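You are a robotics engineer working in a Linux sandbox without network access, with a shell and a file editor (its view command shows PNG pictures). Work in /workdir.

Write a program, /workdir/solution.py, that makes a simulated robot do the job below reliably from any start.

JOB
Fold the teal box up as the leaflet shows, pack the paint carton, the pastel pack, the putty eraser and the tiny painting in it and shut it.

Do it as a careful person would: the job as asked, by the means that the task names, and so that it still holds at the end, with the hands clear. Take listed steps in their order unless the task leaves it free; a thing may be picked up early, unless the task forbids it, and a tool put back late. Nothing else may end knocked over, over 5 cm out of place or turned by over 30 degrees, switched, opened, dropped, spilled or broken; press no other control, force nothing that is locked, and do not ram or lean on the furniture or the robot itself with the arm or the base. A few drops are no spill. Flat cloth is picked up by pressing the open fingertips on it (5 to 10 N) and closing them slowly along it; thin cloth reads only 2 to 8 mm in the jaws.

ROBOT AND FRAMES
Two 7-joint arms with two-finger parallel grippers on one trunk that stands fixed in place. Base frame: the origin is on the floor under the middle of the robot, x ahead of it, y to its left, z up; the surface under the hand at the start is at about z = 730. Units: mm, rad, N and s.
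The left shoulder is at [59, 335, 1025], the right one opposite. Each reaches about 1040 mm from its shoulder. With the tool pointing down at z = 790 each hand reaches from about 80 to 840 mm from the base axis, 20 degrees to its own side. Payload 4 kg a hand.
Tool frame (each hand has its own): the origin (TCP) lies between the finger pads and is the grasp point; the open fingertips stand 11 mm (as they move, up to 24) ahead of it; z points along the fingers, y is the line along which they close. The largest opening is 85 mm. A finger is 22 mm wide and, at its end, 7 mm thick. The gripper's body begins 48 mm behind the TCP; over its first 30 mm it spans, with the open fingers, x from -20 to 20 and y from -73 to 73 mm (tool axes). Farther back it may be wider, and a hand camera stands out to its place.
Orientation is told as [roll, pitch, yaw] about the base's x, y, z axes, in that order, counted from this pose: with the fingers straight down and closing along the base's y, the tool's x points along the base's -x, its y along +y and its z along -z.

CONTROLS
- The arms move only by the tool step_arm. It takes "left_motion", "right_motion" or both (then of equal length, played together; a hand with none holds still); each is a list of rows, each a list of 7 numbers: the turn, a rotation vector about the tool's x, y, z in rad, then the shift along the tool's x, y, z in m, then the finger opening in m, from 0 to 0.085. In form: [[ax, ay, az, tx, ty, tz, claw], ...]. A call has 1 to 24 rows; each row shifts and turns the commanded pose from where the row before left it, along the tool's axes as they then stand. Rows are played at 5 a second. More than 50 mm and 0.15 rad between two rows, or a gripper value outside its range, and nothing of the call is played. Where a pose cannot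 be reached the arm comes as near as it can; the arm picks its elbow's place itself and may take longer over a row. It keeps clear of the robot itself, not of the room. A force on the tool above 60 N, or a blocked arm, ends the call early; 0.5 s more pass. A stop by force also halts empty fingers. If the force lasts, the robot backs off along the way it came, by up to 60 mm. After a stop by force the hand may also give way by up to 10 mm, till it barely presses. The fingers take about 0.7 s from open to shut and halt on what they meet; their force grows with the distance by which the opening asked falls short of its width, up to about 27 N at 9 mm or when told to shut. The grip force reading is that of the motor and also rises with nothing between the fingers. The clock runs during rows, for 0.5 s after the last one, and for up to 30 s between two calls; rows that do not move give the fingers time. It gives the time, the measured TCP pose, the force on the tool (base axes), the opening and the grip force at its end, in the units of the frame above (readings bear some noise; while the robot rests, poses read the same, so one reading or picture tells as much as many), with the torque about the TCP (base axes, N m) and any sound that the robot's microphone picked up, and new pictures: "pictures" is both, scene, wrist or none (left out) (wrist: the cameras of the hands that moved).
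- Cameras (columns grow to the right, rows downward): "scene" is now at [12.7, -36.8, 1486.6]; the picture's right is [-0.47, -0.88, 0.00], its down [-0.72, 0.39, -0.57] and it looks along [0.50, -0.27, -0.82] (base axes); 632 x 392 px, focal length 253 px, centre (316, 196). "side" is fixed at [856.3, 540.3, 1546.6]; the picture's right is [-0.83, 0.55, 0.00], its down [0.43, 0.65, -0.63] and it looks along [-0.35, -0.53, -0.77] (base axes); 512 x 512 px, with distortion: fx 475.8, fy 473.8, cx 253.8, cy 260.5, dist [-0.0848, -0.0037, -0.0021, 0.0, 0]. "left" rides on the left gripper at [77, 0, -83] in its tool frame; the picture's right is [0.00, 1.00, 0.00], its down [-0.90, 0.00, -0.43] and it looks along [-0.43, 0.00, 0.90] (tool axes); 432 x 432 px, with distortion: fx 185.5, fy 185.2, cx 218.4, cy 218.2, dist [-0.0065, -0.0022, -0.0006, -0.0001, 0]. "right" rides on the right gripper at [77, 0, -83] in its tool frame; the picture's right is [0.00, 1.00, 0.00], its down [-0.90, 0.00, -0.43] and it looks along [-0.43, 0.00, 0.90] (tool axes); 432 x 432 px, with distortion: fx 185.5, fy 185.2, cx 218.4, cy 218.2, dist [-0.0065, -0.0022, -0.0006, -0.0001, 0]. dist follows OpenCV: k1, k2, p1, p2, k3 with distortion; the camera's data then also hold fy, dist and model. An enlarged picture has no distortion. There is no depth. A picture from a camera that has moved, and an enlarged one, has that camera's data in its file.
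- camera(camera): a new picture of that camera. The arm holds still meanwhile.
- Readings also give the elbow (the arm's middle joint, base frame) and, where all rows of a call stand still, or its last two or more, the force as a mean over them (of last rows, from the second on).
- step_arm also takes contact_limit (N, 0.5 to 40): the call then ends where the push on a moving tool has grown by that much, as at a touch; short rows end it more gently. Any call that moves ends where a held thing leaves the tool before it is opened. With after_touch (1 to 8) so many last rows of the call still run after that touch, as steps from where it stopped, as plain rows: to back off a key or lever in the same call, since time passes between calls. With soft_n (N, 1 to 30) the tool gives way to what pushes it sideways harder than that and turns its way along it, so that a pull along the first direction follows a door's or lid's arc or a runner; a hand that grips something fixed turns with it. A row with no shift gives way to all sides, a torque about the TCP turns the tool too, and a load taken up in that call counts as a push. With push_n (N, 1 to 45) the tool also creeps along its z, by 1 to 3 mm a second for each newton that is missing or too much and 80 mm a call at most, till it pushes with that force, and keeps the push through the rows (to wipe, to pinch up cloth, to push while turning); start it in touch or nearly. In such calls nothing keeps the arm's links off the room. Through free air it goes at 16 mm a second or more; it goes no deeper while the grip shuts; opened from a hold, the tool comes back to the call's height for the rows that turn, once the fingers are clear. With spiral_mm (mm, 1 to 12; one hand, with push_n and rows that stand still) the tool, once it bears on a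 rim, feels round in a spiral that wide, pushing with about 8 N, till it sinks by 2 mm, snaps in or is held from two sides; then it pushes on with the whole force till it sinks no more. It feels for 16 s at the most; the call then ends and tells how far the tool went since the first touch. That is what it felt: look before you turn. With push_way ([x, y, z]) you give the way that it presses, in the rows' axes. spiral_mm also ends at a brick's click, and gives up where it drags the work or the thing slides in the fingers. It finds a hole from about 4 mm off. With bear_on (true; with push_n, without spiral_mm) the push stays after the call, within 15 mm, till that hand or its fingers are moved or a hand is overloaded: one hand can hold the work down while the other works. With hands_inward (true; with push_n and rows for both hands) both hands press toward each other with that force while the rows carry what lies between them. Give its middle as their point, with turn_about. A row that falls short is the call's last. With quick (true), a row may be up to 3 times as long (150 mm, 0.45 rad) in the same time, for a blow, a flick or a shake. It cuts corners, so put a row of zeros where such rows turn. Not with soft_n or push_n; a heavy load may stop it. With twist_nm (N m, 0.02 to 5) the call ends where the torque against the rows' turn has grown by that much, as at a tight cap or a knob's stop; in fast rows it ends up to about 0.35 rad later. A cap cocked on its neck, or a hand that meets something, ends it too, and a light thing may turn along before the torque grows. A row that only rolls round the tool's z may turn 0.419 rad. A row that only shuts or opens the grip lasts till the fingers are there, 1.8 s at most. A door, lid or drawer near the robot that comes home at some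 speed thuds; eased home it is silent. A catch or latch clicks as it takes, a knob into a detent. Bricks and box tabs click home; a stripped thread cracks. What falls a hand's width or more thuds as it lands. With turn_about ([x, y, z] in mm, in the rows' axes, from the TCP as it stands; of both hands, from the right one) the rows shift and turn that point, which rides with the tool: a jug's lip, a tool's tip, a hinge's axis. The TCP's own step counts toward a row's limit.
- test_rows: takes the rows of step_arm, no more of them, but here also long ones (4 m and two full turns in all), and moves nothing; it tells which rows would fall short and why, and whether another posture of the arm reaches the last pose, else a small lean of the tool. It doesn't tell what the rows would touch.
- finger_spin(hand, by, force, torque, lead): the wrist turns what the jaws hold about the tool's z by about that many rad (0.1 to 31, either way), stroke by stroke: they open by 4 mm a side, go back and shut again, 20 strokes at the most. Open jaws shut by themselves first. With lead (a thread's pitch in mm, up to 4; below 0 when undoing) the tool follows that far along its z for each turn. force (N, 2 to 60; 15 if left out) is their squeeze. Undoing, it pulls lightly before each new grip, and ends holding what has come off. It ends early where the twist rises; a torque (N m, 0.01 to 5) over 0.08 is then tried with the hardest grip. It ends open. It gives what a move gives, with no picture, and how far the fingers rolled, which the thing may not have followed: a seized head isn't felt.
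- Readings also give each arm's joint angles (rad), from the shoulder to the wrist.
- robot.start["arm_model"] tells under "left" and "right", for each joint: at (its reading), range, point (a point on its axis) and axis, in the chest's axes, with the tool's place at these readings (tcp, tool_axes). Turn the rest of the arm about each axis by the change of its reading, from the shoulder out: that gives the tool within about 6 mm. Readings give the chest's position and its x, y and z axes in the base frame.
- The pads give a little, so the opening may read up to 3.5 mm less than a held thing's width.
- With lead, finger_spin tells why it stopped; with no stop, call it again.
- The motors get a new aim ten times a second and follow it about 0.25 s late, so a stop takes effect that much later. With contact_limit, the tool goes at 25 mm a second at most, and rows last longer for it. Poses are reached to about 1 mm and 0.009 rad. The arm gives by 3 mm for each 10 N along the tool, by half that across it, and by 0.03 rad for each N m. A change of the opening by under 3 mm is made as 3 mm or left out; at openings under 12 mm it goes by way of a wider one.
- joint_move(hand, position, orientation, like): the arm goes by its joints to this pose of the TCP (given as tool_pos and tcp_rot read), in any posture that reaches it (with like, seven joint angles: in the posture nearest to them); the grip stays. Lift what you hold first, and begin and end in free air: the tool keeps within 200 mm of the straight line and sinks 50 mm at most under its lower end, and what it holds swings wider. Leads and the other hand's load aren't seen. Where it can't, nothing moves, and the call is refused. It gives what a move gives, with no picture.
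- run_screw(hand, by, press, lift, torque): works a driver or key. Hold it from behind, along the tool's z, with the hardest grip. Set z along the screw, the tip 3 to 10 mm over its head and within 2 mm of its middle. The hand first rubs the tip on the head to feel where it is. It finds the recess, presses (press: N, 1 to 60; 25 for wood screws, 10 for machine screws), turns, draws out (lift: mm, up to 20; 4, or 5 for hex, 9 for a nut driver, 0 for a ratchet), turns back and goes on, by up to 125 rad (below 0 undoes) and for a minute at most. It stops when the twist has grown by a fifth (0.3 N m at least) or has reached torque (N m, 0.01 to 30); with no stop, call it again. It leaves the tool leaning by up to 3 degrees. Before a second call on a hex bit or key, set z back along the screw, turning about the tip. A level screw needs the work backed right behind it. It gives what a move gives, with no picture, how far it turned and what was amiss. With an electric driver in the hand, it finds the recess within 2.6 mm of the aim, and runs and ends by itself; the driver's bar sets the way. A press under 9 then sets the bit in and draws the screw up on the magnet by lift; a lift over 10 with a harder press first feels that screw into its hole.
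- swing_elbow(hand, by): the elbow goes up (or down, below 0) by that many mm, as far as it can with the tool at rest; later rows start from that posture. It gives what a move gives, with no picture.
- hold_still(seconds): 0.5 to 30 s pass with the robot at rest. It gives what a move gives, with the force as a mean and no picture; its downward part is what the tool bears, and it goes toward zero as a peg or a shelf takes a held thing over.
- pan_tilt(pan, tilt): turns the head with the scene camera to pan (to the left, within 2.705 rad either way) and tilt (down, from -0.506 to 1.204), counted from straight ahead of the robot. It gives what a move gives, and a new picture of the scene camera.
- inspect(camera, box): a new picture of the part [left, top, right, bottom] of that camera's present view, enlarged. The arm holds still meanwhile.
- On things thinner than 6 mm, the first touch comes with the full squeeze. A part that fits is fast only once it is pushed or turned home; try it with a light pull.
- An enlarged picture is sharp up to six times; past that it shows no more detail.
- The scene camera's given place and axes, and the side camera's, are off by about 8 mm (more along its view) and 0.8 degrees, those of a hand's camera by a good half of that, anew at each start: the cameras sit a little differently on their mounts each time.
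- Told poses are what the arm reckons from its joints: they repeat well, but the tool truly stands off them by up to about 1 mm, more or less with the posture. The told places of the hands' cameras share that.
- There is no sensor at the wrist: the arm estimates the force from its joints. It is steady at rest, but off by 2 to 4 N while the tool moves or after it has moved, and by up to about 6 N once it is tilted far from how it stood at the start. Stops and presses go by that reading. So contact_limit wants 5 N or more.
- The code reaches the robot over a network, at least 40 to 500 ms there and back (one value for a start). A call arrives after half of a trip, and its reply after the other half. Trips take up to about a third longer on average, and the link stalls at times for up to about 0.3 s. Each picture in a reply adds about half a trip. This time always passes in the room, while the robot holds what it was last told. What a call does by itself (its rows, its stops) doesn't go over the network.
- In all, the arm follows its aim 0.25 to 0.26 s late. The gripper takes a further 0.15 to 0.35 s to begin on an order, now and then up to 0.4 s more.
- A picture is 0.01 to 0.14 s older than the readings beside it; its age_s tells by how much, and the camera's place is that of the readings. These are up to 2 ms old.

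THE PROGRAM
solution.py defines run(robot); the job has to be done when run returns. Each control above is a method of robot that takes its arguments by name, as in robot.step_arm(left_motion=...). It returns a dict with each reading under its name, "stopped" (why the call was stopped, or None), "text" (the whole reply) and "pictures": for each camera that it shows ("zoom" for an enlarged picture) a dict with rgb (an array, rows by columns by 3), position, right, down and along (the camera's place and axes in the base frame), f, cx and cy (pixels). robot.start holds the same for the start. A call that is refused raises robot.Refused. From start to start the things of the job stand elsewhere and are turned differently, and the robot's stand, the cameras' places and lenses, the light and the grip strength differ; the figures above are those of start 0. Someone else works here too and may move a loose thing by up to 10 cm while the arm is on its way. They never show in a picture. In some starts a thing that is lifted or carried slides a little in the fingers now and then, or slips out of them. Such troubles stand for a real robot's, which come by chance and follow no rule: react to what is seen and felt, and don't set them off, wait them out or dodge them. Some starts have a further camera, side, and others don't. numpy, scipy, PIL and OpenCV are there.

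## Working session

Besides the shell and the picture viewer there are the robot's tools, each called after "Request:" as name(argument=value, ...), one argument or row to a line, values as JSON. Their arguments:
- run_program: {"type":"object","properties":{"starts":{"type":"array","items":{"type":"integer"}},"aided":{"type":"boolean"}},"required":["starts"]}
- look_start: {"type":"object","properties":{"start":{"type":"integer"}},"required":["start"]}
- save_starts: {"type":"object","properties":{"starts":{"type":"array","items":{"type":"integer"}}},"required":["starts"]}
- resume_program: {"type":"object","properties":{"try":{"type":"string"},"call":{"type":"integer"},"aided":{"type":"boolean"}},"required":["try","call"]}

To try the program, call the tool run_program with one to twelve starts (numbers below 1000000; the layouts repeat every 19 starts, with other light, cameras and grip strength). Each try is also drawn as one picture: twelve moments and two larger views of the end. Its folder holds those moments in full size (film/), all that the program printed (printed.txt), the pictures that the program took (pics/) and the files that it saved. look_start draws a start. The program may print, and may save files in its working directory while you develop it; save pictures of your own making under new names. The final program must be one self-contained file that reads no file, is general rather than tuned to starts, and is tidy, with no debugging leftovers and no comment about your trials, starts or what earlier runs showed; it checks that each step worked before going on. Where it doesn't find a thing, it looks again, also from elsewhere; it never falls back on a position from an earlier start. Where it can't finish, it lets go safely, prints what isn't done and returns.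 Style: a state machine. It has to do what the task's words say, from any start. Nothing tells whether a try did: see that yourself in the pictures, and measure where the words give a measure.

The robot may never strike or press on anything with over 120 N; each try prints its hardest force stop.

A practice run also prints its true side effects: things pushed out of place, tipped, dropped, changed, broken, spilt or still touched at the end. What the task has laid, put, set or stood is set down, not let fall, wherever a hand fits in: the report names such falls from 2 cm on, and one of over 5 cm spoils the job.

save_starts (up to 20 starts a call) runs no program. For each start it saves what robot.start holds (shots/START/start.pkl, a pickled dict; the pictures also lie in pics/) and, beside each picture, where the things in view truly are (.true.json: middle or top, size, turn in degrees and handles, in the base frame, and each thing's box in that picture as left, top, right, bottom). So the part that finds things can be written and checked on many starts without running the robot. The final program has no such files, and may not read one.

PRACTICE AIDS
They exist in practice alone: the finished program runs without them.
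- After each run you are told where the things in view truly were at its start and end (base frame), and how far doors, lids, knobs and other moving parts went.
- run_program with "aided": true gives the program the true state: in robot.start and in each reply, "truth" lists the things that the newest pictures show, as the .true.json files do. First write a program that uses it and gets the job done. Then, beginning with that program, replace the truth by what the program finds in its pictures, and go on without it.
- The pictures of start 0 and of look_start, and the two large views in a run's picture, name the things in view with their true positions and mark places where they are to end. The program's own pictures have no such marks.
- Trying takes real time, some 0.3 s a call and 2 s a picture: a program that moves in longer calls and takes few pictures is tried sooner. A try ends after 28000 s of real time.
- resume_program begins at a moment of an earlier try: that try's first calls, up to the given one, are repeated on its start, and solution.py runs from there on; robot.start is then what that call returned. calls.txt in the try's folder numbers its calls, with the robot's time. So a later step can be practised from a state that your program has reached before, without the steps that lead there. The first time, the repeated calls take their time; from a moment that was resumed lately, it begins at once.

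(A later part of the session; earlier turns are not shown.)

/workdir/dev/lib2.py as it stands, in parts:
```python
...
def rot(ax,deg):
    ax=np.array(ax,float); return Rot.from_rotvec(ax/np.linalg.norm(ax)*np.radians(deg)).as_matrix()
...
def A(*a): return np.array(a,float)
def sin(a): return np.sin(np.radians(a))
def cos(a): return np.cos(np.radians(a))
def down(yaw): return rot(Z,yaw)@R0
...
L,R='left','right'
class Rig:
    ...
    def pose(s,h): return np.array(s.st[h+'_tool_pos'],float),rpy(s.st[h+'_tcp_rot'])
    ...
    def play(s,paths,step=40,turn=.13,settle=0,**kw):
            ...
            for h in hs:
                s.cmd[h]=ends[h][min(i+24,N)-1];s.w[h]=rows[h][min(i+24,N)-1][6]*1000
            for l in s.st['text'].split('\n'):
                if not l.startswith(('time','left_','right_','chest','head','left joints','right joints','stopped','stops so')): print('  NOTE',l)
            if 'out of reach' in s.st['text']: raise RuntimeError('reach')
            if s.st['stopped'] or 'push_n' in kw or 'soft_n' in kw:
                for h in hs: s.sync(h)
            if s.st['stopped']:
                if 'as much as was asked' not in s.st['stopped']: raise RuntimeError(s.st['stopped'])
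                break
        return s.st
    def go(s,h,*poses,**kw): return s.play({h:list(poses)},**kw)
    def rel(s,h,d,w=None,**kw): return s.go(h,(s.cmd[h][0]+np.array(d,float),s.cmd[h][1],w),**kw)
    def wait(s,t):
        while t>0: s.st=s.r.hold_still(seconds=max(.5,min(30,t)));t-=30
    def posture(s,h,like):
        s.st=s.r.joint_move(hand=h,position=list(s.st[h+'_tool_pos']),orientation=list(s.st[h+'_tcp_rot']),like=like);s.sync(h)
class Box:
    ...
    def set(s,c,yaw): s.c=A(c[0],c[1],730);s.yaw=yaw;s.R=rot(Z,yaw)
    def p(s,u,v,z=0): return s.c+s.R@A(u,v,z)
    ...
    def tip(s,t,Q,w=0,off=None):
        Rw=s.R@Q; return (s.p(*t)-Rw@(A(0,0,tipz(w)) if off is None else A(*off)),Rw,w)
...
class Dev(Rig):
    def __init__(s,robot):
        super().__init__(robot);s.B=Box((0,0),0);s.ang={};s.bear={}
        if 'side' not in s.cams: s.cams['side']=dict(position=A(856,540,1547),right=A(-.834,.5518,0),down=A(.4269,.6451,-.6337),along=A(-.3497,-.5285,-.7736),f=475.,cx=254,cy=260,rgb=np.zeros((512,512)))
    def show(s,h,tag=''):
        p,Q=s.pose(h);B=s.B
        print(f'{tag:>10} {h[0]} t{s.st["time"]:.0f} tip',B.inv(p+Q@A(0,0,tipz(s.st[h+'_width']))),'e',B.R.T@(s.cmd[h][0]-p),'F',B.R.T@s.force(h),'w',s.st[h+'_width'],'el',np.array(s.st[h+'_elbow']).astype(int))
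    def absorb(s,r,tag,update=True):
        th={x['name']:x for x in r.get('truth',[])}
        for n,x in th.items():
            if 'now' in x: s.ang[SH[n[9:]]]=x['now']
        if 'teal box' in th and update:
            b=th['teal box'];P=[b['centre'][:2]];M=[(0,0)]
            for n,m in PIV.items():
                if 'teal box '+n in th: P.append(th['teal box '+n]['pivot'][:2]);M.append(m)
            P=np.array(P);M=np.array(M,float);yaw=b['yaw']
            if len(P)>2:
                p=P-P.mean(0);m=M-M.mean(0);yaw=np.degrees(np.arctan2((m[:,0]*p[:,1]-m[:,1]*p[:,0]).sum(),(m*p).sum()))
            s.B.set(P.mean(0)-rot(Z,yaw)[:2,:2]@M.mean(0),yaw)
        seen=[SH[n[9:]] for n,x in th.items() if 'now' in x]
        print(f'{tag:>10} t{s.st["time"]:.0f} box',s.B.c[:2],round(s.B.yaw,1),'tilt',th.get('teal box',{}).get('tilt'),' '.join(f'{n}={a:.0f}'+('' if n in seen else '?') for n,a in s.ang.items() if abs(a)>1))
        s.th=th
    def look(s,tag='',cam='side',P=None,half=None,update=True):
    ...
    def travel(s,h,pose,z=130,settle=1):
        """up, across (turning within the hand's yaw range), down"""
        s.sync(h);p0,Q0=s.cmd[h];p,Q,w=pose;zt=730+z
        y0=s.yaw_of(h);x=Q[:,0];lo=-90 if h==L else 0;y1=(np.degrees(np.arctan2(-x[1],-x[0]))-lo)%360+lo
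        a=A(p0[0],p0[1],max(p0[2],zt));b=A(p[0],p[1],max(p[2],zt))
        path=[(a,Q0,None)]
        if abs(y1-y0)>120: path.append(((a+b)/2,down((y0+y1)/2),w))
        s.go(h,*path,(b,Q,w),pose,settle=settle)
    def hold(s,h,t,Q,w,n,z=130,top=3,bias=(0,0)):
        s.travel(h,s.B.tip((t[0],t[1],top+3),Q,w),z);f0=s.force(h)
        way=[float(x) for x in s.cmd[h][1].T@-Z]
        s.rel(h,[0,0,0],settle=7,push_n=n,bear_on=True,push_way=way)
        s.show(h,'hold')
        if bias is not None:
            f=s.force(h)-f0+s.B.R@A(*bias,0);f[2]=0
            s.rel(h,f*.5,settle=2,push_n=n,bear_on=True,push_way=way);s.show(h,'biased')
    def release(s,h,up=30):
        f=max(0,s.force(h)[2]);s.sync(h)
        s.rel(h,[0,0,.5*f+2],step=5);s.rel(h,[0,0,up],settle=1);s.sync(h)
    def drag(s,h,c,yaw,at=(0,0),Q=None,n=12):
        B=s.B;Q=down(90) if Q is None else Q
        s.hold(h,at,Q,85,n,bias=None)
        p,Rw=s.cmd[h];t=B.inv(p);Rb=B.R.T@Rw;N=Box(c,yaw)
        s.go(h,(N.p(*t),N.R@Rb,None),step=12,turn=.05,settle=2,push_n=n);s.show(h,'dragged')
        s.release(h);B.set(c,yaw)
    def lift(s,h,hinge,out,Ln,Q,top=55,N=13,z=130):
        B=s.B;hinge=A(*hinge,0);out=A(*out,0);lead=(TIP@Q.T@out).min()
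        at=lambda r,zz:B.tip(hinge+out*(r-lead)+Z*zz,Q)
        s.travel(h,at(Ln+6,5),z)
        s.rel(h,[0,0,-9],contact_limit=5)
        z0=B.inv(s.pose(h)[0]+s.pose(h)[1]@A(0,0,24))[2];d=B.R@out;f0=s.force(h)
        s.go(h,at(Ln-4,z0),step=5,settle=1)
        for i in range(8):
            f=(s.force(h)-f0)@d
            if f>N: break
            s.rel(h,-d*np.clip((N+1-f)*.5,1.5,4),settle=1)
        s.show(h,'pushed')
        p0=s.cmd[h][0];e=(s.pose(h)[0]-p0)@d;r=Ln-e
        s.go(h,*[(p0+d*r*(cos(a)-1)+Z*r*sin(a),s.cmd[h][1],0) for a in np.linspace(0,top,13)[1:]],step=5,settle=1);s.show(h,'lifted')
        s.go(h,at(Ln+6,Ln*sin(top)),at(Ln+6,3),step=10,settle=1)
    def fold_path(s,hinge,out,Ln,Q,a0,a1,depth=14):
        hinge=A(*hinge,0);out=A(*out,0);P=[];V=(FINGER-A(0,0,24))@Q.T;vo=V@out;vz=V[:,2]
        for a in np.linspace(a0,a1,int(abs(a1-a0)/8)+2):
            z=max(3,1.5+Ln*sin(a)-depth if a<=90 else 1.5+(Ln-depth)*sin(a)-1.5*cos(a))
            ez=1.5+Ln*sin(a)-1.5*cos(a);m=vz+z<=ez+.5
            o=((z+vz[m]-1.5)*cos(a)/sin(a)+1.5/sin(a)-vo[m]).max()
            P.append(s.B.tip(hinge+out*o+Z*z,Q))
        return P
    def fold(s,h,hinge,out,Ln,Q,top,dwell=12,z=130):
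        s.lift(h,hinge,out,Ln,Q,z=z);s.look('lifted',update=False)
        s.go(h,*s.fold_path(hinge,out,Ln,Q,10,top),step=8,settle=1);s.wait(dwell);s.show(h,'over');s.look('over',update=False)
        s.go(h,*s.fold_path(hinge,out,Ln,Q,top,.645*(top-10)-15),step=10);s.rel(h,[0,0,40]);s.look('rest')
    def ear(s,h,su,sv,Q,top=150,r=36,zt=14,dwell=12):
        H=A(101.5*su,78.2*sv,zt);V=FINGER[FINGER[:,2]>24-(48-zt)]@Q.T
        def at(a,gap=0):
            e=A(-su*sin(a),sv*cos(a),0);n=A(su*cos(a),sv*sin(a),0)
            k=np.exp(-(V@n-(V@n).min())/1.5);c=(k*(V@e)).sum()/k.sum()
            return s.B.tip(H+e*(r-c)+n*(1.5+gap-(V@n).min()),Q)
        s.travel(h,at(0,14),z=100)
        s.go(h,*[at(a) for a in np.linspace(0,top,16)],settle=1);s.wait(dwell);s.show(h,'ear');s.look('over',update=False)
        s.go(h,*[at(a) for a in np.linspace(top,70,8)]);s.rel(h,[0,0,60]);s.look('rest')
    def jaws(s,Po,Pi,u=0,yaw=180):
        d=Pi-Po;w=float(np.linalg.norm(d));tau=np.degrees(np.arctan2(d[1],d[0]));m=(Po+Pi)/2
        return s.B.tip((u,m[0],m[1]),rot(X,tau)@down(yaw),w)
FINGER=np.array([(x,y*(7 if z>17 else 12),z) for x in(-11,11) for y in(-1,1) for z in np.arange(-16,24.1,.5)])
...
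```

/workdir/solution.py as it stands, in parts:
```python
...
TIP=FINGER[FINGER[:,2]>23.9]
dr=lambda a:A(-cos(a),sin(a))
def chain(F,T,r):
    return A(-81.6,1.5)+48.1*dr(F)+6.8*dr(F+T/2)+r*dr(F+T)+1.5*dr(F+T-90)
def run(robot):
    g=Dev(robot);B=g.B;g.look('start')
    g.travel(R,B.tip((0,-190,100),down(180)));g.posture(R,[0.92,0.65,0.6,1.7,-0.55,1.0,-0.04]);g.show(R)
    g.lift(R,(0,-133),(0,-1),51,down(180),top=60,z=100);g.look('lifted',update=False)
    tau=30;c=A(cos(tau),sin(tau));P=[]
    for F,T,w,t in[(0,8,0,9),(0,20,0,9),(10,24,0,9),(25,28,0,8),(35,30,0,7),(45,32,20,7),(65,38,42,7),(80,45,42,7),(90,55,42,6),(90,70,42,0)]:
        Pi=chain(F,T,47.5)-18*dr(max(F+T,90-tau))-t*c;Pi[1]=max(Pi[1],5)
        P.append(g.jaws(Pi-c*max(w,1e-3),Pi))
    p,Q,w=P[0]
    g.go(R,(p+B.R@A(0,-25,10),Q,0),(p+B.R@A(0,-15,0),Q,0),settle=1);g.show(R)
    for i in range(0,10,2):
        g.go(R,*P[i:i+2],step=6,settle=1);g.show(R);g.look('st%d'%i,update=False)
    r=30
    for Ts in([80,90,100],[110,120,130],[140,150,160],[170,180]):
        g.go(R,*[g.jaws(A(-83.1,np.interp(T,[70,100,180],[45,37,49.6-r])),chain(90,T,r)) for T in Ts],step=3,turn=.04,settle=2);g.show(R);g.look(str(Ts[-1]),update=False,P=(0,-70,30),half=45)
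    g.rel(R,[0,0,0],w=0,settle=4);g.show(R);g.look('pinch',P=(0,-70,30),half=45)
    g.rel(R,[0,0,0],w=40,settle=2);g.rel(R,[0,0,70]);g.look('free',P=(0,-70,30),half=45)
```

View /workdir/pics/m.png

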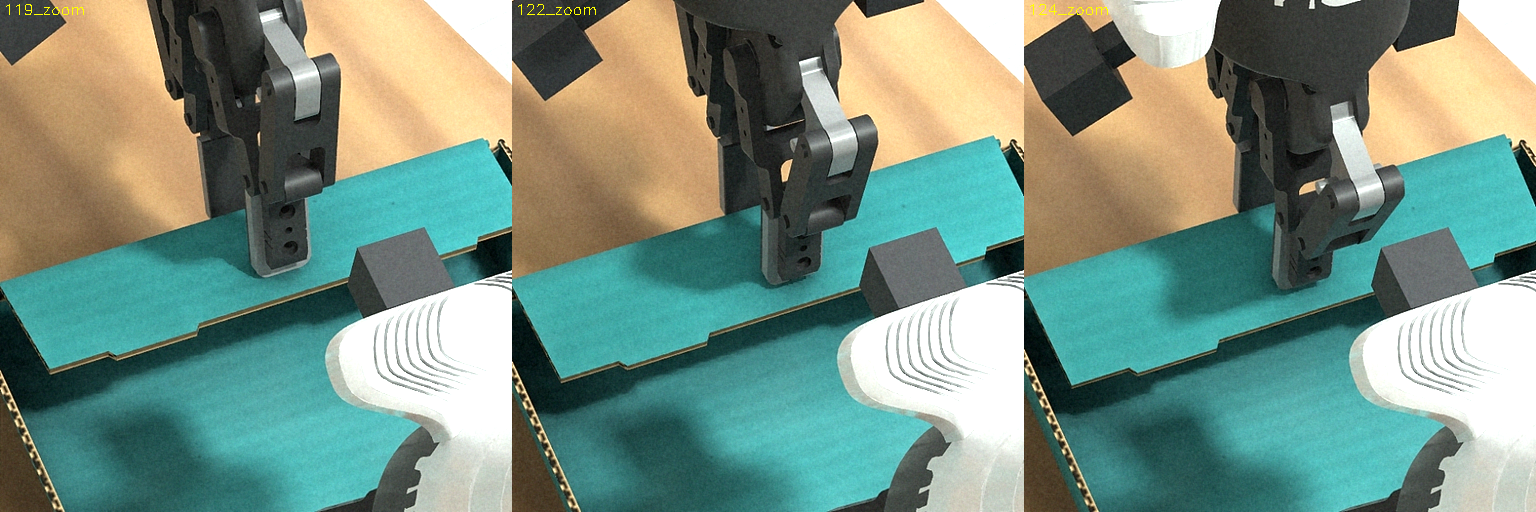

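```bash
cd /workdir
cat > dev/e10.py <<'EOF'
def run(robot):
    g=Dev(robot);B=g.B;g.absorb(robot.start,'start')
    def two(a,b,c,yaw,depth=4):
        P={L:B.p(*a,3),R:B.p(*b,3)};N=Box(c,yaw);E={L:(a,down(90)),R:(b,down(90))}
        tp=lambda p,Q:(p-Q@A(0,0,24),Q,0)
        g.play({h:[tp(P[h]+Z*100,E[h][1]),tp(P[h]+Z*5,E[h][1])] for h in P},settle=1)
        g.play({h:[tp(P[h]-Z*depth,E[h][1])] for h in P},step=5,settle=2);g.show(L);g.show(R)
        path={L:[],R:[]};M0=B.p(0,69);M1=N.p(0,69)
        for t in np.linspace(0,1,11)[1:]:
            Rz=rot(Z,(yaw-B.yaw)*t)
            for h in P: path[h].append(tp(M0+(M1-M0)*t+Rz@(P[h]-M0)-Z*depth,Rz@E[h][1]))
        g.play(path,step=12,settle=2);g.show(L);g.show(R)
        g.play({h:[(g.cmd[h][0]+Z*10,g.cmd[h][1],0),(g.cmd[h][0]+Z*100,g.cmd[h][1],0)] for h in P},settle=1)
        g.look('want %s %s'%(c,yaw))
    two((0,160),(0,-22),(480,105),15)
    two((0,260),(0,-105),(470,80),-10)
    two((0,260),(0,-105),(470,140),-10)
    two((0,200),(0,0),(470,80),10,8)
EOF
cat dev/lib2.py dev/e10.py > solution.py
```

```text
(no output)
```

Request:
run_program(
  starts=[0],
  aided=true,
)

```text
start 0: the program ran to its end; ended at 39 s after 20 calls; force stops 0; side effects: none; picture: runs/021_start0/film.png
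truly, at the start (base frame, mm): teal box middle [501.0, 105.0, 731.0], turned -13.0 degrees; paint carton middle [368.0, -324.0, 740.0], turned 117.0 degrees; teal box inside top [501.0, 107.0, 733.0], turned -13.0 degrees; pastel pack middle [537.0, -263.0, 739.0], turned 101.0 degrees; putty eraser middle [642.0, -262.0, 738.0], turned -108.0 degrees; tiny painting middle [593.0, -140.0, 738.0], turned -158.0 degrees; teal box back wall middle [524.0, 208.0, 731.0], turned to -0.0 degrees (shut 90.0, open 0.0); teal box right back ear middle [646.0, 181.0, 731.0], turned to 0.0 degrees (shut 90.0, open 0.0); teal box left back ear middle [401.0, 235.0, 731.0], turned to 0.0 degrees (shut 90.0, open 0.0); teal box lid middle [546.0, 307.0, 731.0], turned to 0.0 degrees (shut 90.0, open 0.0); teal box right side middle [624.0, 78.0, 731.0], turned to 0.0 degrees (shut 90.0, open 0.0); teal box left side middle [378.0, 132.0, 731.0], turned to 0.0 degrees (shut 90.0, open 0.0); teal box front wall middle [478.0, 2.0, 731.0], turned to -0.0 degrees (shut 90.0, open 0.0); teal box right lid wing middle [659.0, 285.0, 731.0], turned to 0.0 degrees (shut 90.0, open 0.0); teal box left lid wing middle [434.0, 335.0, 731.0], turned to 0.0 degrees (shut 90.0, open 0.0); teal box wall top middle [472.0, -25.0, 731.0], turned to -0.0 degrees (shut 90.0, open 0.0)
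truly, at the end (base frame, mm): teal box middle [465.0, 94.0, 731.0], turned -1.0 degrees; paint carton middle [368.0, -324.0, 740.0], turned 117.0 degrees; teal box inside top [465.0, 96.0, 733.0], turned -1.0 degrees; pastel pack middle [537.0, -263.0, 739.0], turned 101.0 degrees; putty eraser middle [642.0, -262.0, 738.0], turned -108.0 degrees; tiny painting middle [593.0, -140.0, 738.0], turned -158.0 degrees; teal box lid middle [468.0, 301.0, 731.0], turned to -0.0 degrees (shut 90.0, open 0.0); teal box back wall middle [467.0, 200.0, 731.0], turned to 0.0 degrees (shut 90.0, open 0.0); teal box left lid wing middle [353.0, 305.0, 732.0], turned to 0.3 degrees (shut 90.0, open 0.0); teal box front wall middle [463.0, -11.0, 732.0], turned to 0.0 degrees (shut 90.0, open 0.0); teal box wall top middle [463.0, -39.0, 732.0], turned to 0.3 degrees (shut 90.0, open 0.0); teal box right side middle [591.0, 92.0, 732.0], turned to 0.1 degrees (shut 90.0, open 0.0); teal box left back ear middle [341.0, 202.0, 732.0], turned to 0.3 degrees (shut 90.0, open 0.0); teal box lid flap middle [470.0, 397.0, 732.0], turned to 0.3 degrees (shut 90.0, open 0.0); teal box left side middle [339.0, 96.0, 732.0], turned to 0.1 degrees (shut 90.0, open 0.0); teal box inner wall middle [463.0, -66.0, 732.0], turned to -0.0 degrees (shut 90.0, open 0.0)
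truly, parts that move: teal box back wall turns from 90 (shut) to 0 (open) degrees: -0 at the start, -0.1 to -0 on the way, 0 at the end; teal box right back ear turns from 90 (shut) to 0 (open) degrees: 0 at the start, 0 to 0 on the way, 0 at the end; teal box left back ear turns from 90 (shut) to 0 (open) degrees: 0 at the start, 0 to 0.3 on the way, 0.3 at the end; teal box lid turns from 90 (shut) to 0 (open) degrees: 0 at the start, 0 to 0.1 on the way, -0 at the end; teal box right side turns from 90 (shut) to 0 (open) degrees: 0 at the start, 0 to 0.1 on the way, 0.1 at the end; teal box left side turns from 90 (shut) to 0 (open) degrees: 0 at the start, 0 to 0.1 on the way, 0.1 at the end; teal box front wall turns from 90 (shut) to 0 (open) degrees: -0 at the start, -0 to -0 on the way, 0 at the end; teal box right lid wing turns from 90 (shut) to 0 (open) degrees: 0 at the start, 0 to 0.6 on the way, 0.6 at the end
     start t0 box [501.  105.2] -12.6 tilt 0 
           l t6 tip [ -0.4 160.    2.6] e [ 0.3  0.  -3.6] F [-2.6 -0.4  7.1] w 0.0 el [ 371  381 1304]
           r t6 tip [ -0.3 -21.8   2.6] e [ 0.3 -0.2 -3.6] F [-2.3 -0.5  7.2] w 0.0 el [ 277  -48 1249]
           l t9 tip [-90.6 138.    2.8] e [-3.8 -1.  -3.8] F [3.8 0.6 7.4] w 0.0 el [ 328  340 1349]
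           r t9 tip [ -9.1 -24.    2.5] e [-1.1 -0.2 -3.5] F [-0.6 -0.7  7.9] w 0.0 el [ 284  -62 1259]
want (480, 105) 15 t10 box [490.8 105.4] -8.3 tilt 0 
           l t15 tip [  0.4 260.    2.5] e [-0.3  0.  -3.5] F [-2.   0.2  9.2] w 0.0 el [ 348  443 1310]
           r t15 tip [   0.1 -104.6    2.4] e [-0.  -0.4 -3.4] F [-0.4 -1.   8.8] w 0.0 el [ 275  -86 1292]
           l t18 tip [ -7.1 234.1   2.6] e [-2.  -2.3 -3.6] F [1.5 4.4 8. ] w 0.0 el [ 347  427 1315]
           r t18 tip [ -18.6 -130.7    2.7] e [-1.2 -2.4 -3.7] F [1.1 2.3 8. ] w 0.0 el [ 264  -95 1308]
want (470, 80) -10 t20 box [475.  85.] -9.9 tilt 0 
           l t23 tip [  0.  259.2   2.8] e [-0.   0.8 -3.8] F [-1.3  0.3  9.7] w 0.0 el [ 349  429 1313]
           r t23 tip [  -0.1 -105.1    2.6] e [ 0.1  0.1 -3.6] F [-1.1 -0.3  8.6] w 0.0 el [ 267  -94 1305]
           l t26 tip [-12.1 310.3   2.5] e [-1.9  2.9 -3.5] F [ 0.6 -4.6  9.3] w 0.0 el [ 334  464 1313]
           r t26 tip [-12.9 -52.    2.5] e [-1.6  0.2 -3.5] F [ 0.1 -2.5  9.2] w 0.0 el [ 254  -65 1287]
want (470, 140) -10 t28 box [473.  128.2] -10.0 tilt 0 
           l t32 tip [  0.2 199.6   2.4] e [-0.2  0.5 -7.4] F [-3.2 -0.3 17.5] w 0.0 el [ 347  417 1318]
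           r t32 tip [0.3 0.6 2.6] e [-0.2 -0.6 -7.6] F [-2.3 -3.3 13.9] w 0.0 el [ 259  -25 1236]
           l t36 tip [-57.1 142.9   2.5] e [-5.5 -2.7 -7.5] F [ 5.7  5.1 15.7] w 0.0 el [ 324  350 1351]
           r t36 tip [  5.2 -41.4   2.5] e [ 0.3 -6.3 -7.5] F [-3.1  6.1 10.7] w 0.0 el [ 268  -56 1266]
want (470, 80) 10 t38 box [465.2  94.4] -0.8 tilt 0
```

```bash
cd /workdir
python3 - <<'EOF'
s=open('/workdir/dev/lib2.py').read()
i=s.index("    def drag(s,h");j=s.index("    def lift(s,h")
s=s[:i]+'''    def carry(s,c,yaw,sq=2.0):
        B=s.B;E={L:(A(0,322,0),Y,down(90)),R:(A(0,-184,0),-Y,down(90))}
        at=lambda b,h,gap,z:b.tip(E[h][0]+E[h][1]*(11+gap)+Z*z,E[h][2])
        s.play({h:[at(B,h,10,110),at(B,h,10,10)] for h in E},settle=1)
        s.play({h:[at(B,h,10,1),at(B,h,-sq,1)] for h in E},step=5,settle=2);s.show(L);s.show(R)
        bs=[Box(B.c[:2]+(A(*c)-B.c[:2])*t,B.yaw+(yaw-B.yaw)*t) for t in np.linspace(0,1,9)[1:]]
        s.play({h:[at(b,h,-sq,1) for b in bs] for h in E},step=10,settle=2);B.set(c,yaw);s.show(L);s.show(R)
        s.play({h:[at(B,h,8,1),at(B,h,8,110)] for h in E},settle=1)
'''+s[j:]
s=s.replace("s.fold_path(hinge,out,Ln,Q,10,top),step=8","s.fold_path(hinge,out,Ln,Q,10,top,10),step=8").replace("s.fold_path(hinge,out,Ln,Q,top,.645*(top-10)-15),step=10);s.rel(h,[0,0,40])","s.fold_path(hinge,out,Ln,Q,top,70,10),step=10);s.rel(h,[0,0,40])")
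s=s.replace("if 'as much as was asked' not in s.st['stopped']: raise","if 'left the tool' in s.st['stopped']: print('  LEFT TOOL')\n                elif 'as much as was asked' not in s.st['stopped']: raise")
s=s.replace("s.show(h,'hold')","0").replace(";s.show(h,'biased')",";s.show(h,'held')").replace("s.look('lifted',update=False)\n","\n").replace("s.show(h,'lifted')","0")
s=s.replace("' '.join(f'{n}={a:.0f}'+('' if n in seen else '?') for n,a in s.ang.items() if abs(a)>1))","' '.join(f'{n}={a:.0f}' for n,a in s.ang.items() if abs(a-s.old.get(n,0))>.7));s.old=dict(s.ang)").replace("s.ang={};","s.ang={};s.old={};")
s+='''dr=lambda a:A(-cos(a),sin(a))
def chain(F,T,r):
    return A(-81.6,1.5)+48.1*dr(F)+6.8*dr(F+T/2)+r*dr(F+T)+1.5*dr(F+T-90)
def front(g):
    B=g.B
    g.travel(R,B.tip((0,-190,100),down(180)));g.posture(R,[0.75,0.62,0.38,1.7,-0.35,0.93,-0.23])
    g.lift(R,(0,-133),(0,-1),51,down(180),top=50,z=100);g.look('lifted',update=False)
    tau=30;c=A(cos(tau),sin(tau));P=[]
    for F,T,w,t in[(0,8,0,9),(0,20,0,9),(10,30,0,9),(25,40,0,8),(35,45,0,7),(45,45,20,7),(65,50,42,7),(80,52,42,7),(90,58,42,6),(90,70,42,0)]:
        Pi=chain(F,T,47.5)-18*dr(max(F+T,90-tau))-t*c;Pi[1]=max(Pi[1],5)
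        P.append(g.jaws(Pi-c*max(w,1e-3),Pi))
    p,Q,w=P[0]
    g.go(R,(p+B.R@A(0,-25,10),Q,0),(p+B.R@A(0,-15,0),Q,0),settle=1);g.show(R)
    g.go(R,*P,step=6,settle=1);g.show(R);g.look('70',update=False)
    r=30
    for Ts in([80,90,100],[110,120,130],[140,150,160],[170,180]):
        g.go(R,*[g.jaws(A(-83.1,np.interp(T,[70,100,180],[45,37,49.6-r])),chain(90,T,r)) for T in Ts],step=3,turn=.04,settle=2);g.show(R);g.look(str(Ts[-1]),update=False,P=(0,-70,30),half=45)
    g.rel(R,[0,0,0],w=0,settle=4);g.show(R);g.look('pinch',P=(0,-70,30),half=45)
    g.rel(R,[0,0,0],w=40,settle=2);g.rel(R,[0,0,70]);g.look('free',P=(0,-70,30),half=45)
'''
open('/workdir/dev/lib2.py','w').write(s)
EOF
cat > dev/e11.py <<'EOF'
def run(robot):
    g=Dev(robot);B=g.B;g.absorb(robot.start,'start')
    g.carry((480,95),0);g.travel(L,B.tip((-170,20,100),down(0)));g.look('carried')
    g.hold(R,(45,0),down(180),85,40,bias=(-6,0));g.look()
    g.fold(L,(-101.5,0),(-1,0),48.3,down(0),164)
    g.release(R);g.travel(R,B.tip((170,-20,100),down(90)))
    g.hold(L,(-45,0),down(0),85,40,bias=(6,0));g.look()
    g.fold(R,(101.5,-20),(1,0),48.3,down(90),170)
    g.release(L)
    g.hold(L,(0,50),rot(X,-35)@down(90),85,35);g.look()
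    g.ear(R,1,-1,down(90),top=155);g.ear(R,-1,-1,down(90),top=155)
    front(g)
EOF
cat dev/lib2.py dev/e11.py > solution.py
```

```text
(no output)
```

Request:
run_program(
  starts=[0],
  aided=true,
)

```text
start 0: the program crashed; ended at 152 s after 57 calls; force stops 1, the hardest at 70 N; side effects: set box is still touched; set box left front ear is still touched; picture: runs/022_start0/film.png
truly, at the start (base frame, mm): teal box middle [501.0, 105.0, 731.0], turned -13.0 degrees; paint carton middle [368.0, -324.0, 740.0], turned 117.0 degrees; teal box inside top [501.0, 107.0, 733.0], turned -13.0 degrees; pastel pack middle [537.0, -263.0, 739.0], turned 101.0 degrees; putty eraser middle [642.0, -262.0, 738.0], turned -108.0 degrees; tiny painting middle [593.0, -140.0, 738.0], turned -158.0 degrees; teal box back wall middle [524.0, 208.0, 731.0], turned to -0.0 degrees (shut 90.0, open 0.0); teal box right back ear middle [646.0, 181.0, 731.0], turned to 0.0 degrees (shut 90.0, open 0.0); teal box left back ear middle [401.0, 235.0, 731.0], turned to 0.0 degrees (shut 90.0, open 0.0); teal box lid middle [546.0, 307.0, 731.0], turned to 0.0 degrees (shut 90.0, open 0.0); teal box right side middle [624.0, 78.0, 731.0], turned to 0.0 degrees (shut 90.0, open 0.0); teal box left side middle [378.0, 132.0, 731.0], turned to 0.0 degrees (shut 90.0, open 0.0); teal box front wall middle [478.0, 2.0, 731.0], turned to -0.0 degrees (shut 90.0, open 0.0); teal box right lid wing middle [659.0, 285.0, 731.0], turned to 0.0 degrees (shut 90.0, open 0.0); teal box left lid wing middle [434.0, 335.0, 731.0], turned to 0.0 degrees (shut 90.0, open 0.0); teal box wall top middle [472.0, -25.0, 731.0], turned to -0.0 degrees (shut 90.0, open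 0.0)
truly, at the end (base frame, mm): teal box middle [475.0, 94.0, 731.0], turned -1.0 degrees; paint carton middle [368.0, -324.0, 740.0], turned 117.0 degrees; teal box inside top [475.0, 95.0, 733.0], turned -1.0 degrees; pastel pack middle [537.0, -263.0, 739.0], turned 101.0 degrees; putty eraser middle [642.0, -262.0, 738.0], turned -108.0 degrees; tiny painting middle [593.0, -140.0, 738.0], turned -158.0 degrees; teal box left front ear middle [355.0, -8.0, 753.0], turned to -31.0 degrees (shut 90.0, open 0.0); teal box back wall middle [476.0, 200.0, 731.0], turned to 0.0 degrees (shut 90.0, open 0.0); teal box left side middle [371.0, 95.0, 755.0], turned to 81.9 degrees (shut 90.0, open 0.0); teal box left back ear middle [355.0, 194.0, 753.0], turned to -38.9 degrees (shut 90.0, open 0.0); teal box right back ear middle [600.0, 198.0, 740.0], turned to 0.3 degrees (shut 90.0, open 0.0); teal box right side middle [600.0, 93.0, 739.0], turned to 19.3 degrees (shut 90.0, open 0.0); teal box front wall middle [474.0, -12.0, 732.0], turned to 0.4 degrees (shut 90.0, open 0.0); teal box wall top middle [474.0, -39.0, 732.0], turned to -0.0 degrees (shut 90.0, open 0.0); teal box lid middle [477.0, 300.0, 732.0], turned to -0.0 degrees (shut 90.0, open 0.0); teal box inner wall middle [474.0, -66.0, 732.0], turned to -0.0 degrees (shut 90.0, open 0.0)
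truly, parts that move: teal box back wall turns from 90 (shut) to 0 (open) degrees: -0 at the start, -0 to 0.2 on the way, 0 at the end; teal box right back ear turns from 90 (shut) to 0 (open) degrees: 0 at the start, 0 to 0.4 on the way, 0.3 at the end; teal box left back ear turns from 90 (shut) to 0 (open) degrees: 0 at the start, -69.1 to 0.2 on the way, -38.9 at the end; teal box lid turns from 90 (shut) to 0 (open) degrees: 0 at the start, -0.2 to 0.1 on the way, -0 at the end; teal box right side turns from 90 (shut) to 0 (open) degrees: 0 at the start, 0 to 53.5 on the way, 19.3 at the end; teal box left side turns from 90 (shut) to 0 (open) degrees: 0 at the start, 0 to 157.8 on the way, 81.9 at the end; teal box front wall turns from 90 (shut) to 0 (open) degrees: -0 at the start, -0 to 0.4 on the way, 0.4 at the end; teal box right lid wing turns from 90 (shut) to 0 (open) degrees: 0 at the start, 0 to 0 on the way, 0 at the end
tip [46.2  0.7  2.7] e [0. 0. 0.] F [ 2.7 -0.5 37.5] w 86.1 el [ 334  -87 1231]
           t24 box [481.6  94.4] 0.3 tilt 0 
    pushed l t31 tip [-160.4    0.3    0. ] e [ 6.1 -0.2 -0.2] F [-12.9   0.7   4.4] w 0.0 el [ 353  273 1320]
      over l t56 tip [-76.2  -0.3  17.3] e [ 0.2  0.3 -3.8] F [-3.9  0.8  8.7] w 0.0 el [ 324  248 1341]
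      over t56 box [481.6  94.4] 0.3 tilt 0 LB=-69 LS=158 LF=-69
      rest t61 box [481.8  94.6] 0.2 tilt 0 LB=-39 LS=94 LF=-39
      held l t74 tip [-44.9   0.2   2.8] e [0. 0. 0.] F [-6.2  1.7 38.9] w 85.5 el [ 353  249 1314]
           t74 box [475.4  92.6] -0.3 tilt 0 
    pushed r t84 tip [153.7 -21.    2.5] e [-8.6  1.1 -2.7] F [13.4  3.1 -1.2] w 0.0 el [ 368  -81 1167]
      over r t108 tip [ 73.  -20.2  12.6] e [-2.3  0.2 -3. ] F [4.  1.5 3.7] w 0.0 el [ 320  -73 1230]
      over t108 box [475.4  92.6] -0.3 tilt 0 RS=24
      rest t113 box [475.6  92.4] -0.3 tilt 0 
      held l t124 tip [-0.  49.8  8.7] e [0. 0. 0.] F [-3.1 -0.6 34.7] w 85.5 el [ 379  470 1260]
           t124 box [475.2  93.6] -0.4 tilt 0 
       ear r t144 tip [ 72.8 -57.4  13.7] e [0.2 0.2 0.3] F [-0.4  0.2  0.1] w 0.0 el [ 317  -87 1252]
      over t144 box [475.2  93.6] -0.4 tilt 0 RS=19 RF=-1
      rest t149 box [475.2  93.8] -0.6 tilt 0 
Traceback (most recent call last):
  File "solution.py", line 211, in run
    g.ear(R,1,-1,down(90),top=155);g.ear(R,-1,-1,down(90),top=155)
                                   ~~~~~^^^^^^^^^^^^^^^^^^^^^^^^^^
  File "solution.py", line 174, in ear
    s.travel(h,at(0,14),z=100)
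    ~~~~~~~~^^^^^^^^^^^^^^^^^^
  File "solution.py", line 121, in travel
    s.go(h,*path,(b,Q,w),pose,settle=settle)
    ~~~~^^^^^^^^^^^^^^^^^^^^^^^^^^^^^^^^^^^^
  File "solution.py", line 56, in go
    def go(s,h,*poses,**kw): return s.play({h:list(poses)},**kw)
                                    ~~~~~~^^^^^^^^^^^^^^^^^^^^^^
  File "solution.py", line 53, in play
    elif 'as much as was asked' not in s.st['stopped']: raise RuntimeError(s.st['stopped'])
                                                        ^^^^^^^^^^^^^^^^^^^^^^^^^^^^^^^^^^^
RuntimeError: stopped in row 10 (right hand): the force on the tool passed its limit at 70 N (the readings are from after the stop); the commanded pose is now the measured one
```

```bash
cd /workdir && cut -c1-120 $(ls -d runs/* | tail -1)/printed.txt | head -32
```

```text
     start t0 box [501.  105.2] -12.6 tilt 0 
           l t6 tip [  0.  332.4   1.1] e [-0.  -1.3 -0.1] F [ 0.3  2.9 -0.3] w 0.0 el [ 351  499 1277]
           r t6 tip [   0.1 -194.5    0.8] e [-0.1  1.5  0.2] F [-0.6 -1.6  0.1] w 0.0 el [ 277 -121 1318]
           l t10 tip [ -0.7 331.8   1. ] e [ 0.7 -0.8  0. ] F [1.1 3.6 0.5] w 0.0 el [ 311  486 1323]
           r t10 tip [   0.4 -195.4    0.8] e [-0.4  2.3  0.2] F [ 0.1 -1.7  1.2] w 0.0 el [ 296 -139 1315]
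   carried t16 box [480.6  93.6] 0.3 tilt 0 
      held r t24 tip [46.2  0.7  2.7] e [0. 0. 0.] F [ 2.7 -0.5 37.5] w 86.1 el [ 334  -87 1231]
           t24 box [481.6  94.4] 0.3 tilt 0 
    pushed l t31 tip [-160.4    0.3    0. ] e [ 6.1 -0.2 -0.2] F [-12.9   0.7   4.4] w 0.0 el [ 353  273 1320]
      over l t56 tip [-76.2  -0.3  17.3] e [ 0.2  0.3 -3.8] F [-3.9  0.8  8.7] w 0.0 el [ 324  248 1341]
      over t56 box [481.6  94.4] 0.3 tilt 0 LB=-69 LS=158 LF=-69
      rest t61 box [481.8  94.6] 0.2 tilt 0 LB=-39 LS=94 LF=-39
      held l t74 tip [-44.9   0.2   2.8] e [0. 0. 0.] F [-6.2  1.7 38.9] w 85.5 el [ 353  249 1314]
           t74 box [475.4  92.6] -0.3 tilt 0 
    pushed r t84 tip [153.7 -21.    2.5] e [-8.6  1.1 -2.7] F [13.4  3.1 -1.2] w 0.0 el [ 368  -81 1167]
      over r t108 tip [ 73.  -20.2  12.6] e [-2.3  0.2 -3. ] F [4.  1.5 3.7] w 0.0 el [ 320  -73 1230]
      over t108 box [475.4  92.6] -0.3 tilt 0 RS=24
      rest t113 box [475.6  92.4] -0.3 tilt 0 
      held l t124 tip [-0.  49.8  8.7] e [0. 0. 0.] F [-3.1 -0.6 34.7] w 85.5 el [ 379  470 1260]
           t124 box [475.2  93.6] -0.4 tilt 0 
       ear r t144 tip [ 72.8 -57.4  13.7] e [0.2 0.2 0.3] F [-0.4  0.2  0.1] w 0.0 el [ 317  -87 1252]
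      over t144 box [475.2  93.6] -0.4 tilt 0 RS=19 RF=-1
      rest t149 box [475.2  93.8] -0.6 tilt 0 
Traceback (most recent call last):
  File "solution.py", line 211, in run
    g.ear(R,1,-1,down(90),top=155);g.ear(R,-1,-1,down(90),top=155)
                                   ~~~~~^^^^^^^^^^^^^^^^^^^^^^^^^^
  File "solution.py", line 174, in ear
```

```bash
cd /workdir
python3 - <<'EOF'
s=open('/workdir/dev/lib2.py').read()
i=s.index("    def fold_path(s");j=s.index("    def ear(s,h")
s=s[:i]+'''    def fold_path(s,hinge,out,Ln,Q,a0,a1):
        hinge=A(*hinge,0);out=A(*out,0);P=[];V=(FINGER-A(0,0,24))@Q.T;vo=V@out;vz=V[:,2]
        for a in np.linspace(a0,a1,int(abs(a1-a0)/8)+2):
            depth=np.interp(a,[90,140],[18,13])
            z=max(3,1.5+Ln*sin(a)-depth if a<=90 else 1.5+(Ln-depth)*sin(a)-1.5*cos(a))
            ez=1.5+Ln*sin(a)-1.5*cos(a);m=vz+z<=ez+.5
            o=((z+vz[m]-1.5)*cos(a)/sin(a)+1.5/sin(a)-vo[m]).max()
            P.append(s.B.tip(hinge+out*o+Z*z,Q))
        return P
    def press(s,h,path,n=2,**kw):
        s.go(h,*path,settle=2,**kw);p,Q,w=path[-1]
        for i in range(n): s.go(h,(s.cmd[h][0]+np.clip(p-s.pose(h)[0],-5,5),Q,w),settle=2)
    def fold(s,h,hinge,out,Ln,Q,top,dwell=12,z=130,N=13):
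        s.lift(h,hinge,out,Ln,Q,z=z,N=N)
        s.press(h,s.fold_path(hinge,out,Ln,Q,10,top),step=8);s.wait(dwell);s.show(h,'over');s.look('over',update=False)
        s.go(h,*s.fold_path(hinge,out,Ln,Q,top,75),step=10);s.rel(h,[0,0,40]);s.look('rest')
'''+s[j:]
s=s.replace("s.travel(h,at(0,14),z=100)\n        s.go(h,*[at(a) for a in np.linspace(0,top,16)],settle=1)","s.travel(h,at(-20,10),z=100)\n        s.press(h,[at(a) for a in np.linspace(-20,top,18)])")
s=s.replace("""'w',s.st[h+'_width'],'el',np.array(s.st[h+'_elbow']).astype(int))""","""'w',s.st[h+'_width'],'el',int(s.st[h+'_elbow'][1]))""")
open('/workdir/dev/lib2.py','w').write(s)
s=open('/workdir/dev/e11.py').read()
s=s.replace(',164)',',147)').replace(',170)',',149)').replace('top=155','top=152')
open('/workdir/dev/e11.py','w').write(s)
EOF
cat dev/lib2.py dev/e11.py > solution.py
```

```text
(no output)
```

Request:
run_program(
  starts=[0],
  aided=true,
)

```text
start 0: the program ran to its end; ended at 234 s after 101 calls; force stops 0; side effects: set box is still touched; picture: runs/023_start0/film.png
truly, at the start (base frame, mm): teal box middle [501.0, 105.0, 731.0], turned -13.0 degrees; paint carton middle [368.0, -324.0, 740.0], turned 117.0 degrees; teal box inside top [501.0, 107.0, 733.0], turned -13.0 degrees; pastel pack middle [537.0, -263.0, 739.0], turned 101.0 degrees; putty eraser middle [642.0, -262.0, 738.0], turned -108.0 degrees; tiny painting middle [593.0, -140.0, 738.0], turned -158.0 degrees; teal box back wall middle [524.0, 208.0, 731.0], turned to -0.0 degrees (shut 90.0, open 0.0); teal box right back ear middle [646.0, 181.0, 731.0], turned to 0.0 degrees (shut 90.0, open 0.0); teal box left back ear middle [401.0, 235.0, 731.0], turned to 0.0 degrees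 (shut 90.0, open 0.0); teal box lid middle [546.0, 307.0, 731.0], turned to 0.0 degrees (shut 90.0, open 0.0); teal box right side middle [624.0, 78.0, 731.0], turned to 0.0 degrees (shut 90.0, open 0.0); teal box left side middle [378.0, 132.0, 731.0], turned to 0.0 degrees (shut 90.0, open 0.0); teal box front wall middle [478.0, 2.0, 731.0], turned to -0.0 degrees (shut 90.0, open 0.0); teal box right lid wing middle [659.0, 285.0, 731.0], turned to 0.0 degrees (shut 90.0, open 0.0); teal box left lid wing middle [434.0, 335.0, 731.0], turned to 0.0 degrees (shut 90.0, open 0.0); teal box wall top middle [472.0, -25.0, 731.0], turned to -0.0 degrees (shut 90.0, open 0.0)
truly, at the end (base frame, mm): teal box middle [476.0, 95.0, 731.0], turned -1.0 degrees; paint carton middle [368.0, -324.0, 740.0], turned 117.0 degrees; teal box inside top [476.0, 97.0, 733.0], turned -1.0 degrees; pastel pack middle [537.0, -263.0, 739.0], turned 101.0 degrees; putty eraser middle [642.0, -262.0, 738.0], turned -108.0 degrees; tiny painting middle [593.0, -140.0, 738.0], turned -158.0 degrees; teal box back wall middle [477.0, 201.0, 731.0], turned to 0.3 degrees (shut 90.0, open 0.0); teal box inner wall middle [475.0, 3.0, 790.0], turned to 34.3 degrees (shut 90.0, open 0.0); teal box wall top middle [475.0, -16.0, 772.0], turned to 55.0 degrees (shut 90.0, open 0.0); teal box front wall middle [475.0, -2.0, 750.0], turned to 50.5 degrees (shut 90.0, open 0.0); teal box right front ear middle [549.0, 14.0, 758.0], turned to 85.3 degrees (shut 90.0, open 0.0); teal box left front ear middle [402.0, 16.0, 757.0], turned to 85.6 degrees (shut 90.0, open 0.0); teal box left side middle [373.0, 96.0, 756.0], turned to 87.8 degrees (shut 90.0, open 0.0); teal box right side middle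 [579.0, 94.0, 756.0], turned to 85.8 degrees (shut 90.0, open 0.0); teal box right back ear middle [584.0, 199.0, 755.0], turned to -8.8 degrees (shut 90.0, open 0.0); teal box left back ear middle [368.0, 201.0, 755.0], turned to -13.2 degrees (shut 90.0, open 0.0)
truly, parts that move: teal box back wall turns from 90 (shut) to 0 (open) degrees: -0 at the start, -0 to 0.3 on the way, 0.3 at the end; teal box right back ear turns from 90 (shut) to 0 (open) degrees: 0 at the start, -20.8 to 0.3 on the way, -8.8 at the end; teal box left back ear turns from 90 (shut) to 0 (open) degrees: 0 at the start, -27.9 to 0.2 on the way, -13.2 at the end; teal box lid turns from 90 (shut) to 0 (open) degrees: 0 at the start, -0.2 to 0.1 on the way, -0.2 at the end; teal box right side turns from 90 (shut) to 0 (open) degrees: 0 at the start, 0 to 143.5 on the way, 85.8 at the end; teal box left side turns from 90 (shut) to 0 (open) degrees: 0 at the start, 0 to 146.7 on the way, 87.8 at the end; teal box front wall turns from 90 (shut) to 0 (open) degrees: -0 at the start, -0.1 to 90.7 on the way, 50.5 at the end; teal box right lid wing turns from 90 (shut) to 0 (open) degrees: 0 at the start, 0 to 0 on the way, 0 at the end
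.0 el 264
      over t60 box [481.2  94.8] -0.0 tilt 0 LB=-28 LS=147 LF=-28
      rest t64 box [481.8  95. ] 0.0 tilt 0 LB=-13 LS=88 LF=-13
      held l t78 tip [-45.3  -0.2   2.8] e [0. 0. 0.] F [-6.4  3.2 40. ] w 85.5 el 261
           t78 box [475.6  93.6] -0.3 tilt 0 
    pushed r t87 tip [154.  -21.3   2.2] e [-8.6  1.4 -2.6] F [14.7  3.  -1.6] w 0.0 el -80
      over r t114 tip [ 80.2 -21.   20.7] e [-7.7  3.4 -5.6] F [ 7.5 -3.1  6.3] w 0.0 el -73
      over t114 box [475.6  93.6] -0.3 tilt 0 RB=-21 RS=144 RF=-21
      rest t118 box [475.8  93.4] -0.4 tilt 0 RB=-9 RS=86 RF=-9
      held l t130 tip [-0.3 49.8  8.5] e [0. 0. 0.] F [-1.3 -1.5 36.3] w 85.5 el 482
           t130 box [475.4  94. ] -0.5 tilt 0 
       ear r t154 tip [ 71.1 -58.   14.2] e [-0.2 -0.3 -1.4] F [-1.2  0.1  2. ] w 0.0 el -87
      over t154 box [475.4  94. ] -0.5 tilt 0 RS=80 RF=144
      rest t158 box [475.4  94. ] -0.5 tilt 0 RS=80 RF=85
       ear r t181 tip [-71.3 -58.   14.1] e [ 0.1 -1.1  0.2] F [ 1.4  0.8 -0.4] w 0.0 el -81
      over t181 box [475.4  94. ] -0.5 tilt 0 LS=81 LF=145
      rest t185 box [475.4  94.2] -0.5 tilt 0 LS=71 LF=84
    pushed r t200 tip [  -0.1 -186.6   -0.3] e [0.1 9.7 0.1] F [ -0.7 -12.6   3.9] w 0.0 el -130
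    lifted t206 box [475.4  94.2] -0.5 tilt 0 WT=4 IW=8
           r t209 tip [  -0.3 -198.1    5.1] e [ 0.2  0.6 -0.1] F [-0.8  0.6  1.3] w 0.0 el -371
           r t217 tip [  0.  -68.7  57.8] e [ 0.   0.  -1.5] F [-0.3 -0.9  3.5] w 42.4 el -262
        70 t217 box [475.4  94.2] -0.5 tilt 0 LS=72 FW=83 WT=50 IW=24 LF=102 RF=90
           r t220 tip [  0.3 -61.9  48.6] e [-0.2 -2.8 -4.7] F [-0.4  2.   6.9] w 40.4 el -193
       100 t220 box [475.4  94.2] -0.5 tilt 0 RS=83 LS=82 FW=91 WT=56 IW=29 LF=112 RF=101
  LEFT TOOL
           r t222 tip [  0.7 -64.8  38. ] e [0. 0. 0.] F [-0.2  0.2  2.7] w 32.8 el -119
       130 t222 box [475.4  94.2] -0.5 tilt 0 RS=88 LS=88 WT=76 IW=38 LF=94 RF=94
           r t225 tip [  0.5 -72.4  27.2] e [-0.5 -0.6 -3.5] F [-0.5  1.8  8.2] w 22.0 el -78
       160 t225 box [475.4  94.2] -0.5 tilt 0 RS=90 LS=90 FW=89 WT=98 IW=53 LF=90 RF=90
           r t227 tip [  0.8 -73.5  24.3] e [-0.6 -4.5 -4.6] F [-0.5  6.3  8.2] w 18.5 el -89
       180 t227 box [475.4  94.2] -0.5 tilt 0 WT=96 IW=63
           r t230 tip [  0.8 -73.7  24.3] e [-0.6 -4.3 -4.6] F [-0.1  5.9  9.8] w 18.5 el -89
     pinch t230 box [475.8  95.4] -0.4 tilt 0 
      free t233 box [475.8  95.2] -0.6 tilt 0 RS=86 LS=88 FW=50 WT=55 IW=34 LF=86 RF=85
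```

```bash
cd /workdir && grep -E "over|rest" $(ls -d runs/* | tail -1)/printed.txt | cut -c1-120 | head -12
```

```text
      over l t60 tip [-83.7   0.   21.2] e [ 5.4 -0.4 -1.3] F [-11.6   2.2   6.9] w 0.0 el 264
      over t60 box [481.2  94.8] -0.0 tilt 0 LB=-28 LS=147 LF=-28
      rest t64 box [481.8  95. ] 0.0 tilt 0 LB=-13 LS=88 LF=-13
      over r t114 tip [ 80.2 -21.   20.7] e [-7.7  3.4 -5.6] F [ 7.5 -3.1  6.3] w 0.0 el -73
      over t114 box [475.6  93.6] -0.3 tilt 0 RB=-21 RS=144 RF=-21
      rest t118 box [475.8  93.4] -0.4 tilt 0 RB=-9 RS=86 RF=-9
      over t154 box [475.4  94. ] -0.5 tilt 0 RS=80 RF=144
      rest t158 box [475.4  94. ] -0.5 tilt 0 RS=80 RF=85
      over t181 box [475.4  94. ] -0.5 tilt 0 LS=81 LF=145
      rest t185 box [475.4  94.2] -0.5 tilt 0 LS=71 LF=84
```

```bash
cd /workdir && tail -16 runs/023_start0/calls.txt | tr '\n' ';' && cat > dev/e12.py <<'EOF'
def run(robot):
    g=Dev(robot);B=g.B;g.look('start');g.w[R]=32.8;Q=down(180);w=33
    at=lambda v,z:B.tip((0,v-w/2,z),Q,w)
    for v,z in[(-49,32),(-52,24),(-55,18),(-58,16),(-62,17),(-66,19),(-70,21),(-74,22),(-78,22),(-80,22),(-80,18),(-80,14)]:
        g.go(R,at(v,z),step=2,turn=.05,settle=1);g.show(R);g.look(f'{v},{z}',update=False)
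    g.go(R,B.tip((0,-78,20),Q,33),settle=1);g.look('loose')
    g.rel(R,[0,0,0],w=0,settle=4);g.show(R);g.look('pinch',P=(0,-70,30),half=45)
    g.rel(R,[0,0,0],w=40,settle=2);g.rel(R,[0,0,70]);g.look('free',P=(0,-70,30),half=45)
EOF
cat dev/lib2.py dev/e12.py > solution.py
```

```text
86 214.5 s step_arm;87 216.8 s step_arm;88 217.1 s camera;89 219.6 s step_arm;90 219.8 s inspect;91 222.4 s step_arm;92 222.7 s inspect;93 225.3 s step_arm;94 225.6 s inspect;95 227.4 s step_arm;96 227.7 s inspect;97 229.5 s step_arm;98 229.8 s inspect;99 232.0 s step_arm;100 233.3 s step_arm;101 233.5 s inspect;
```

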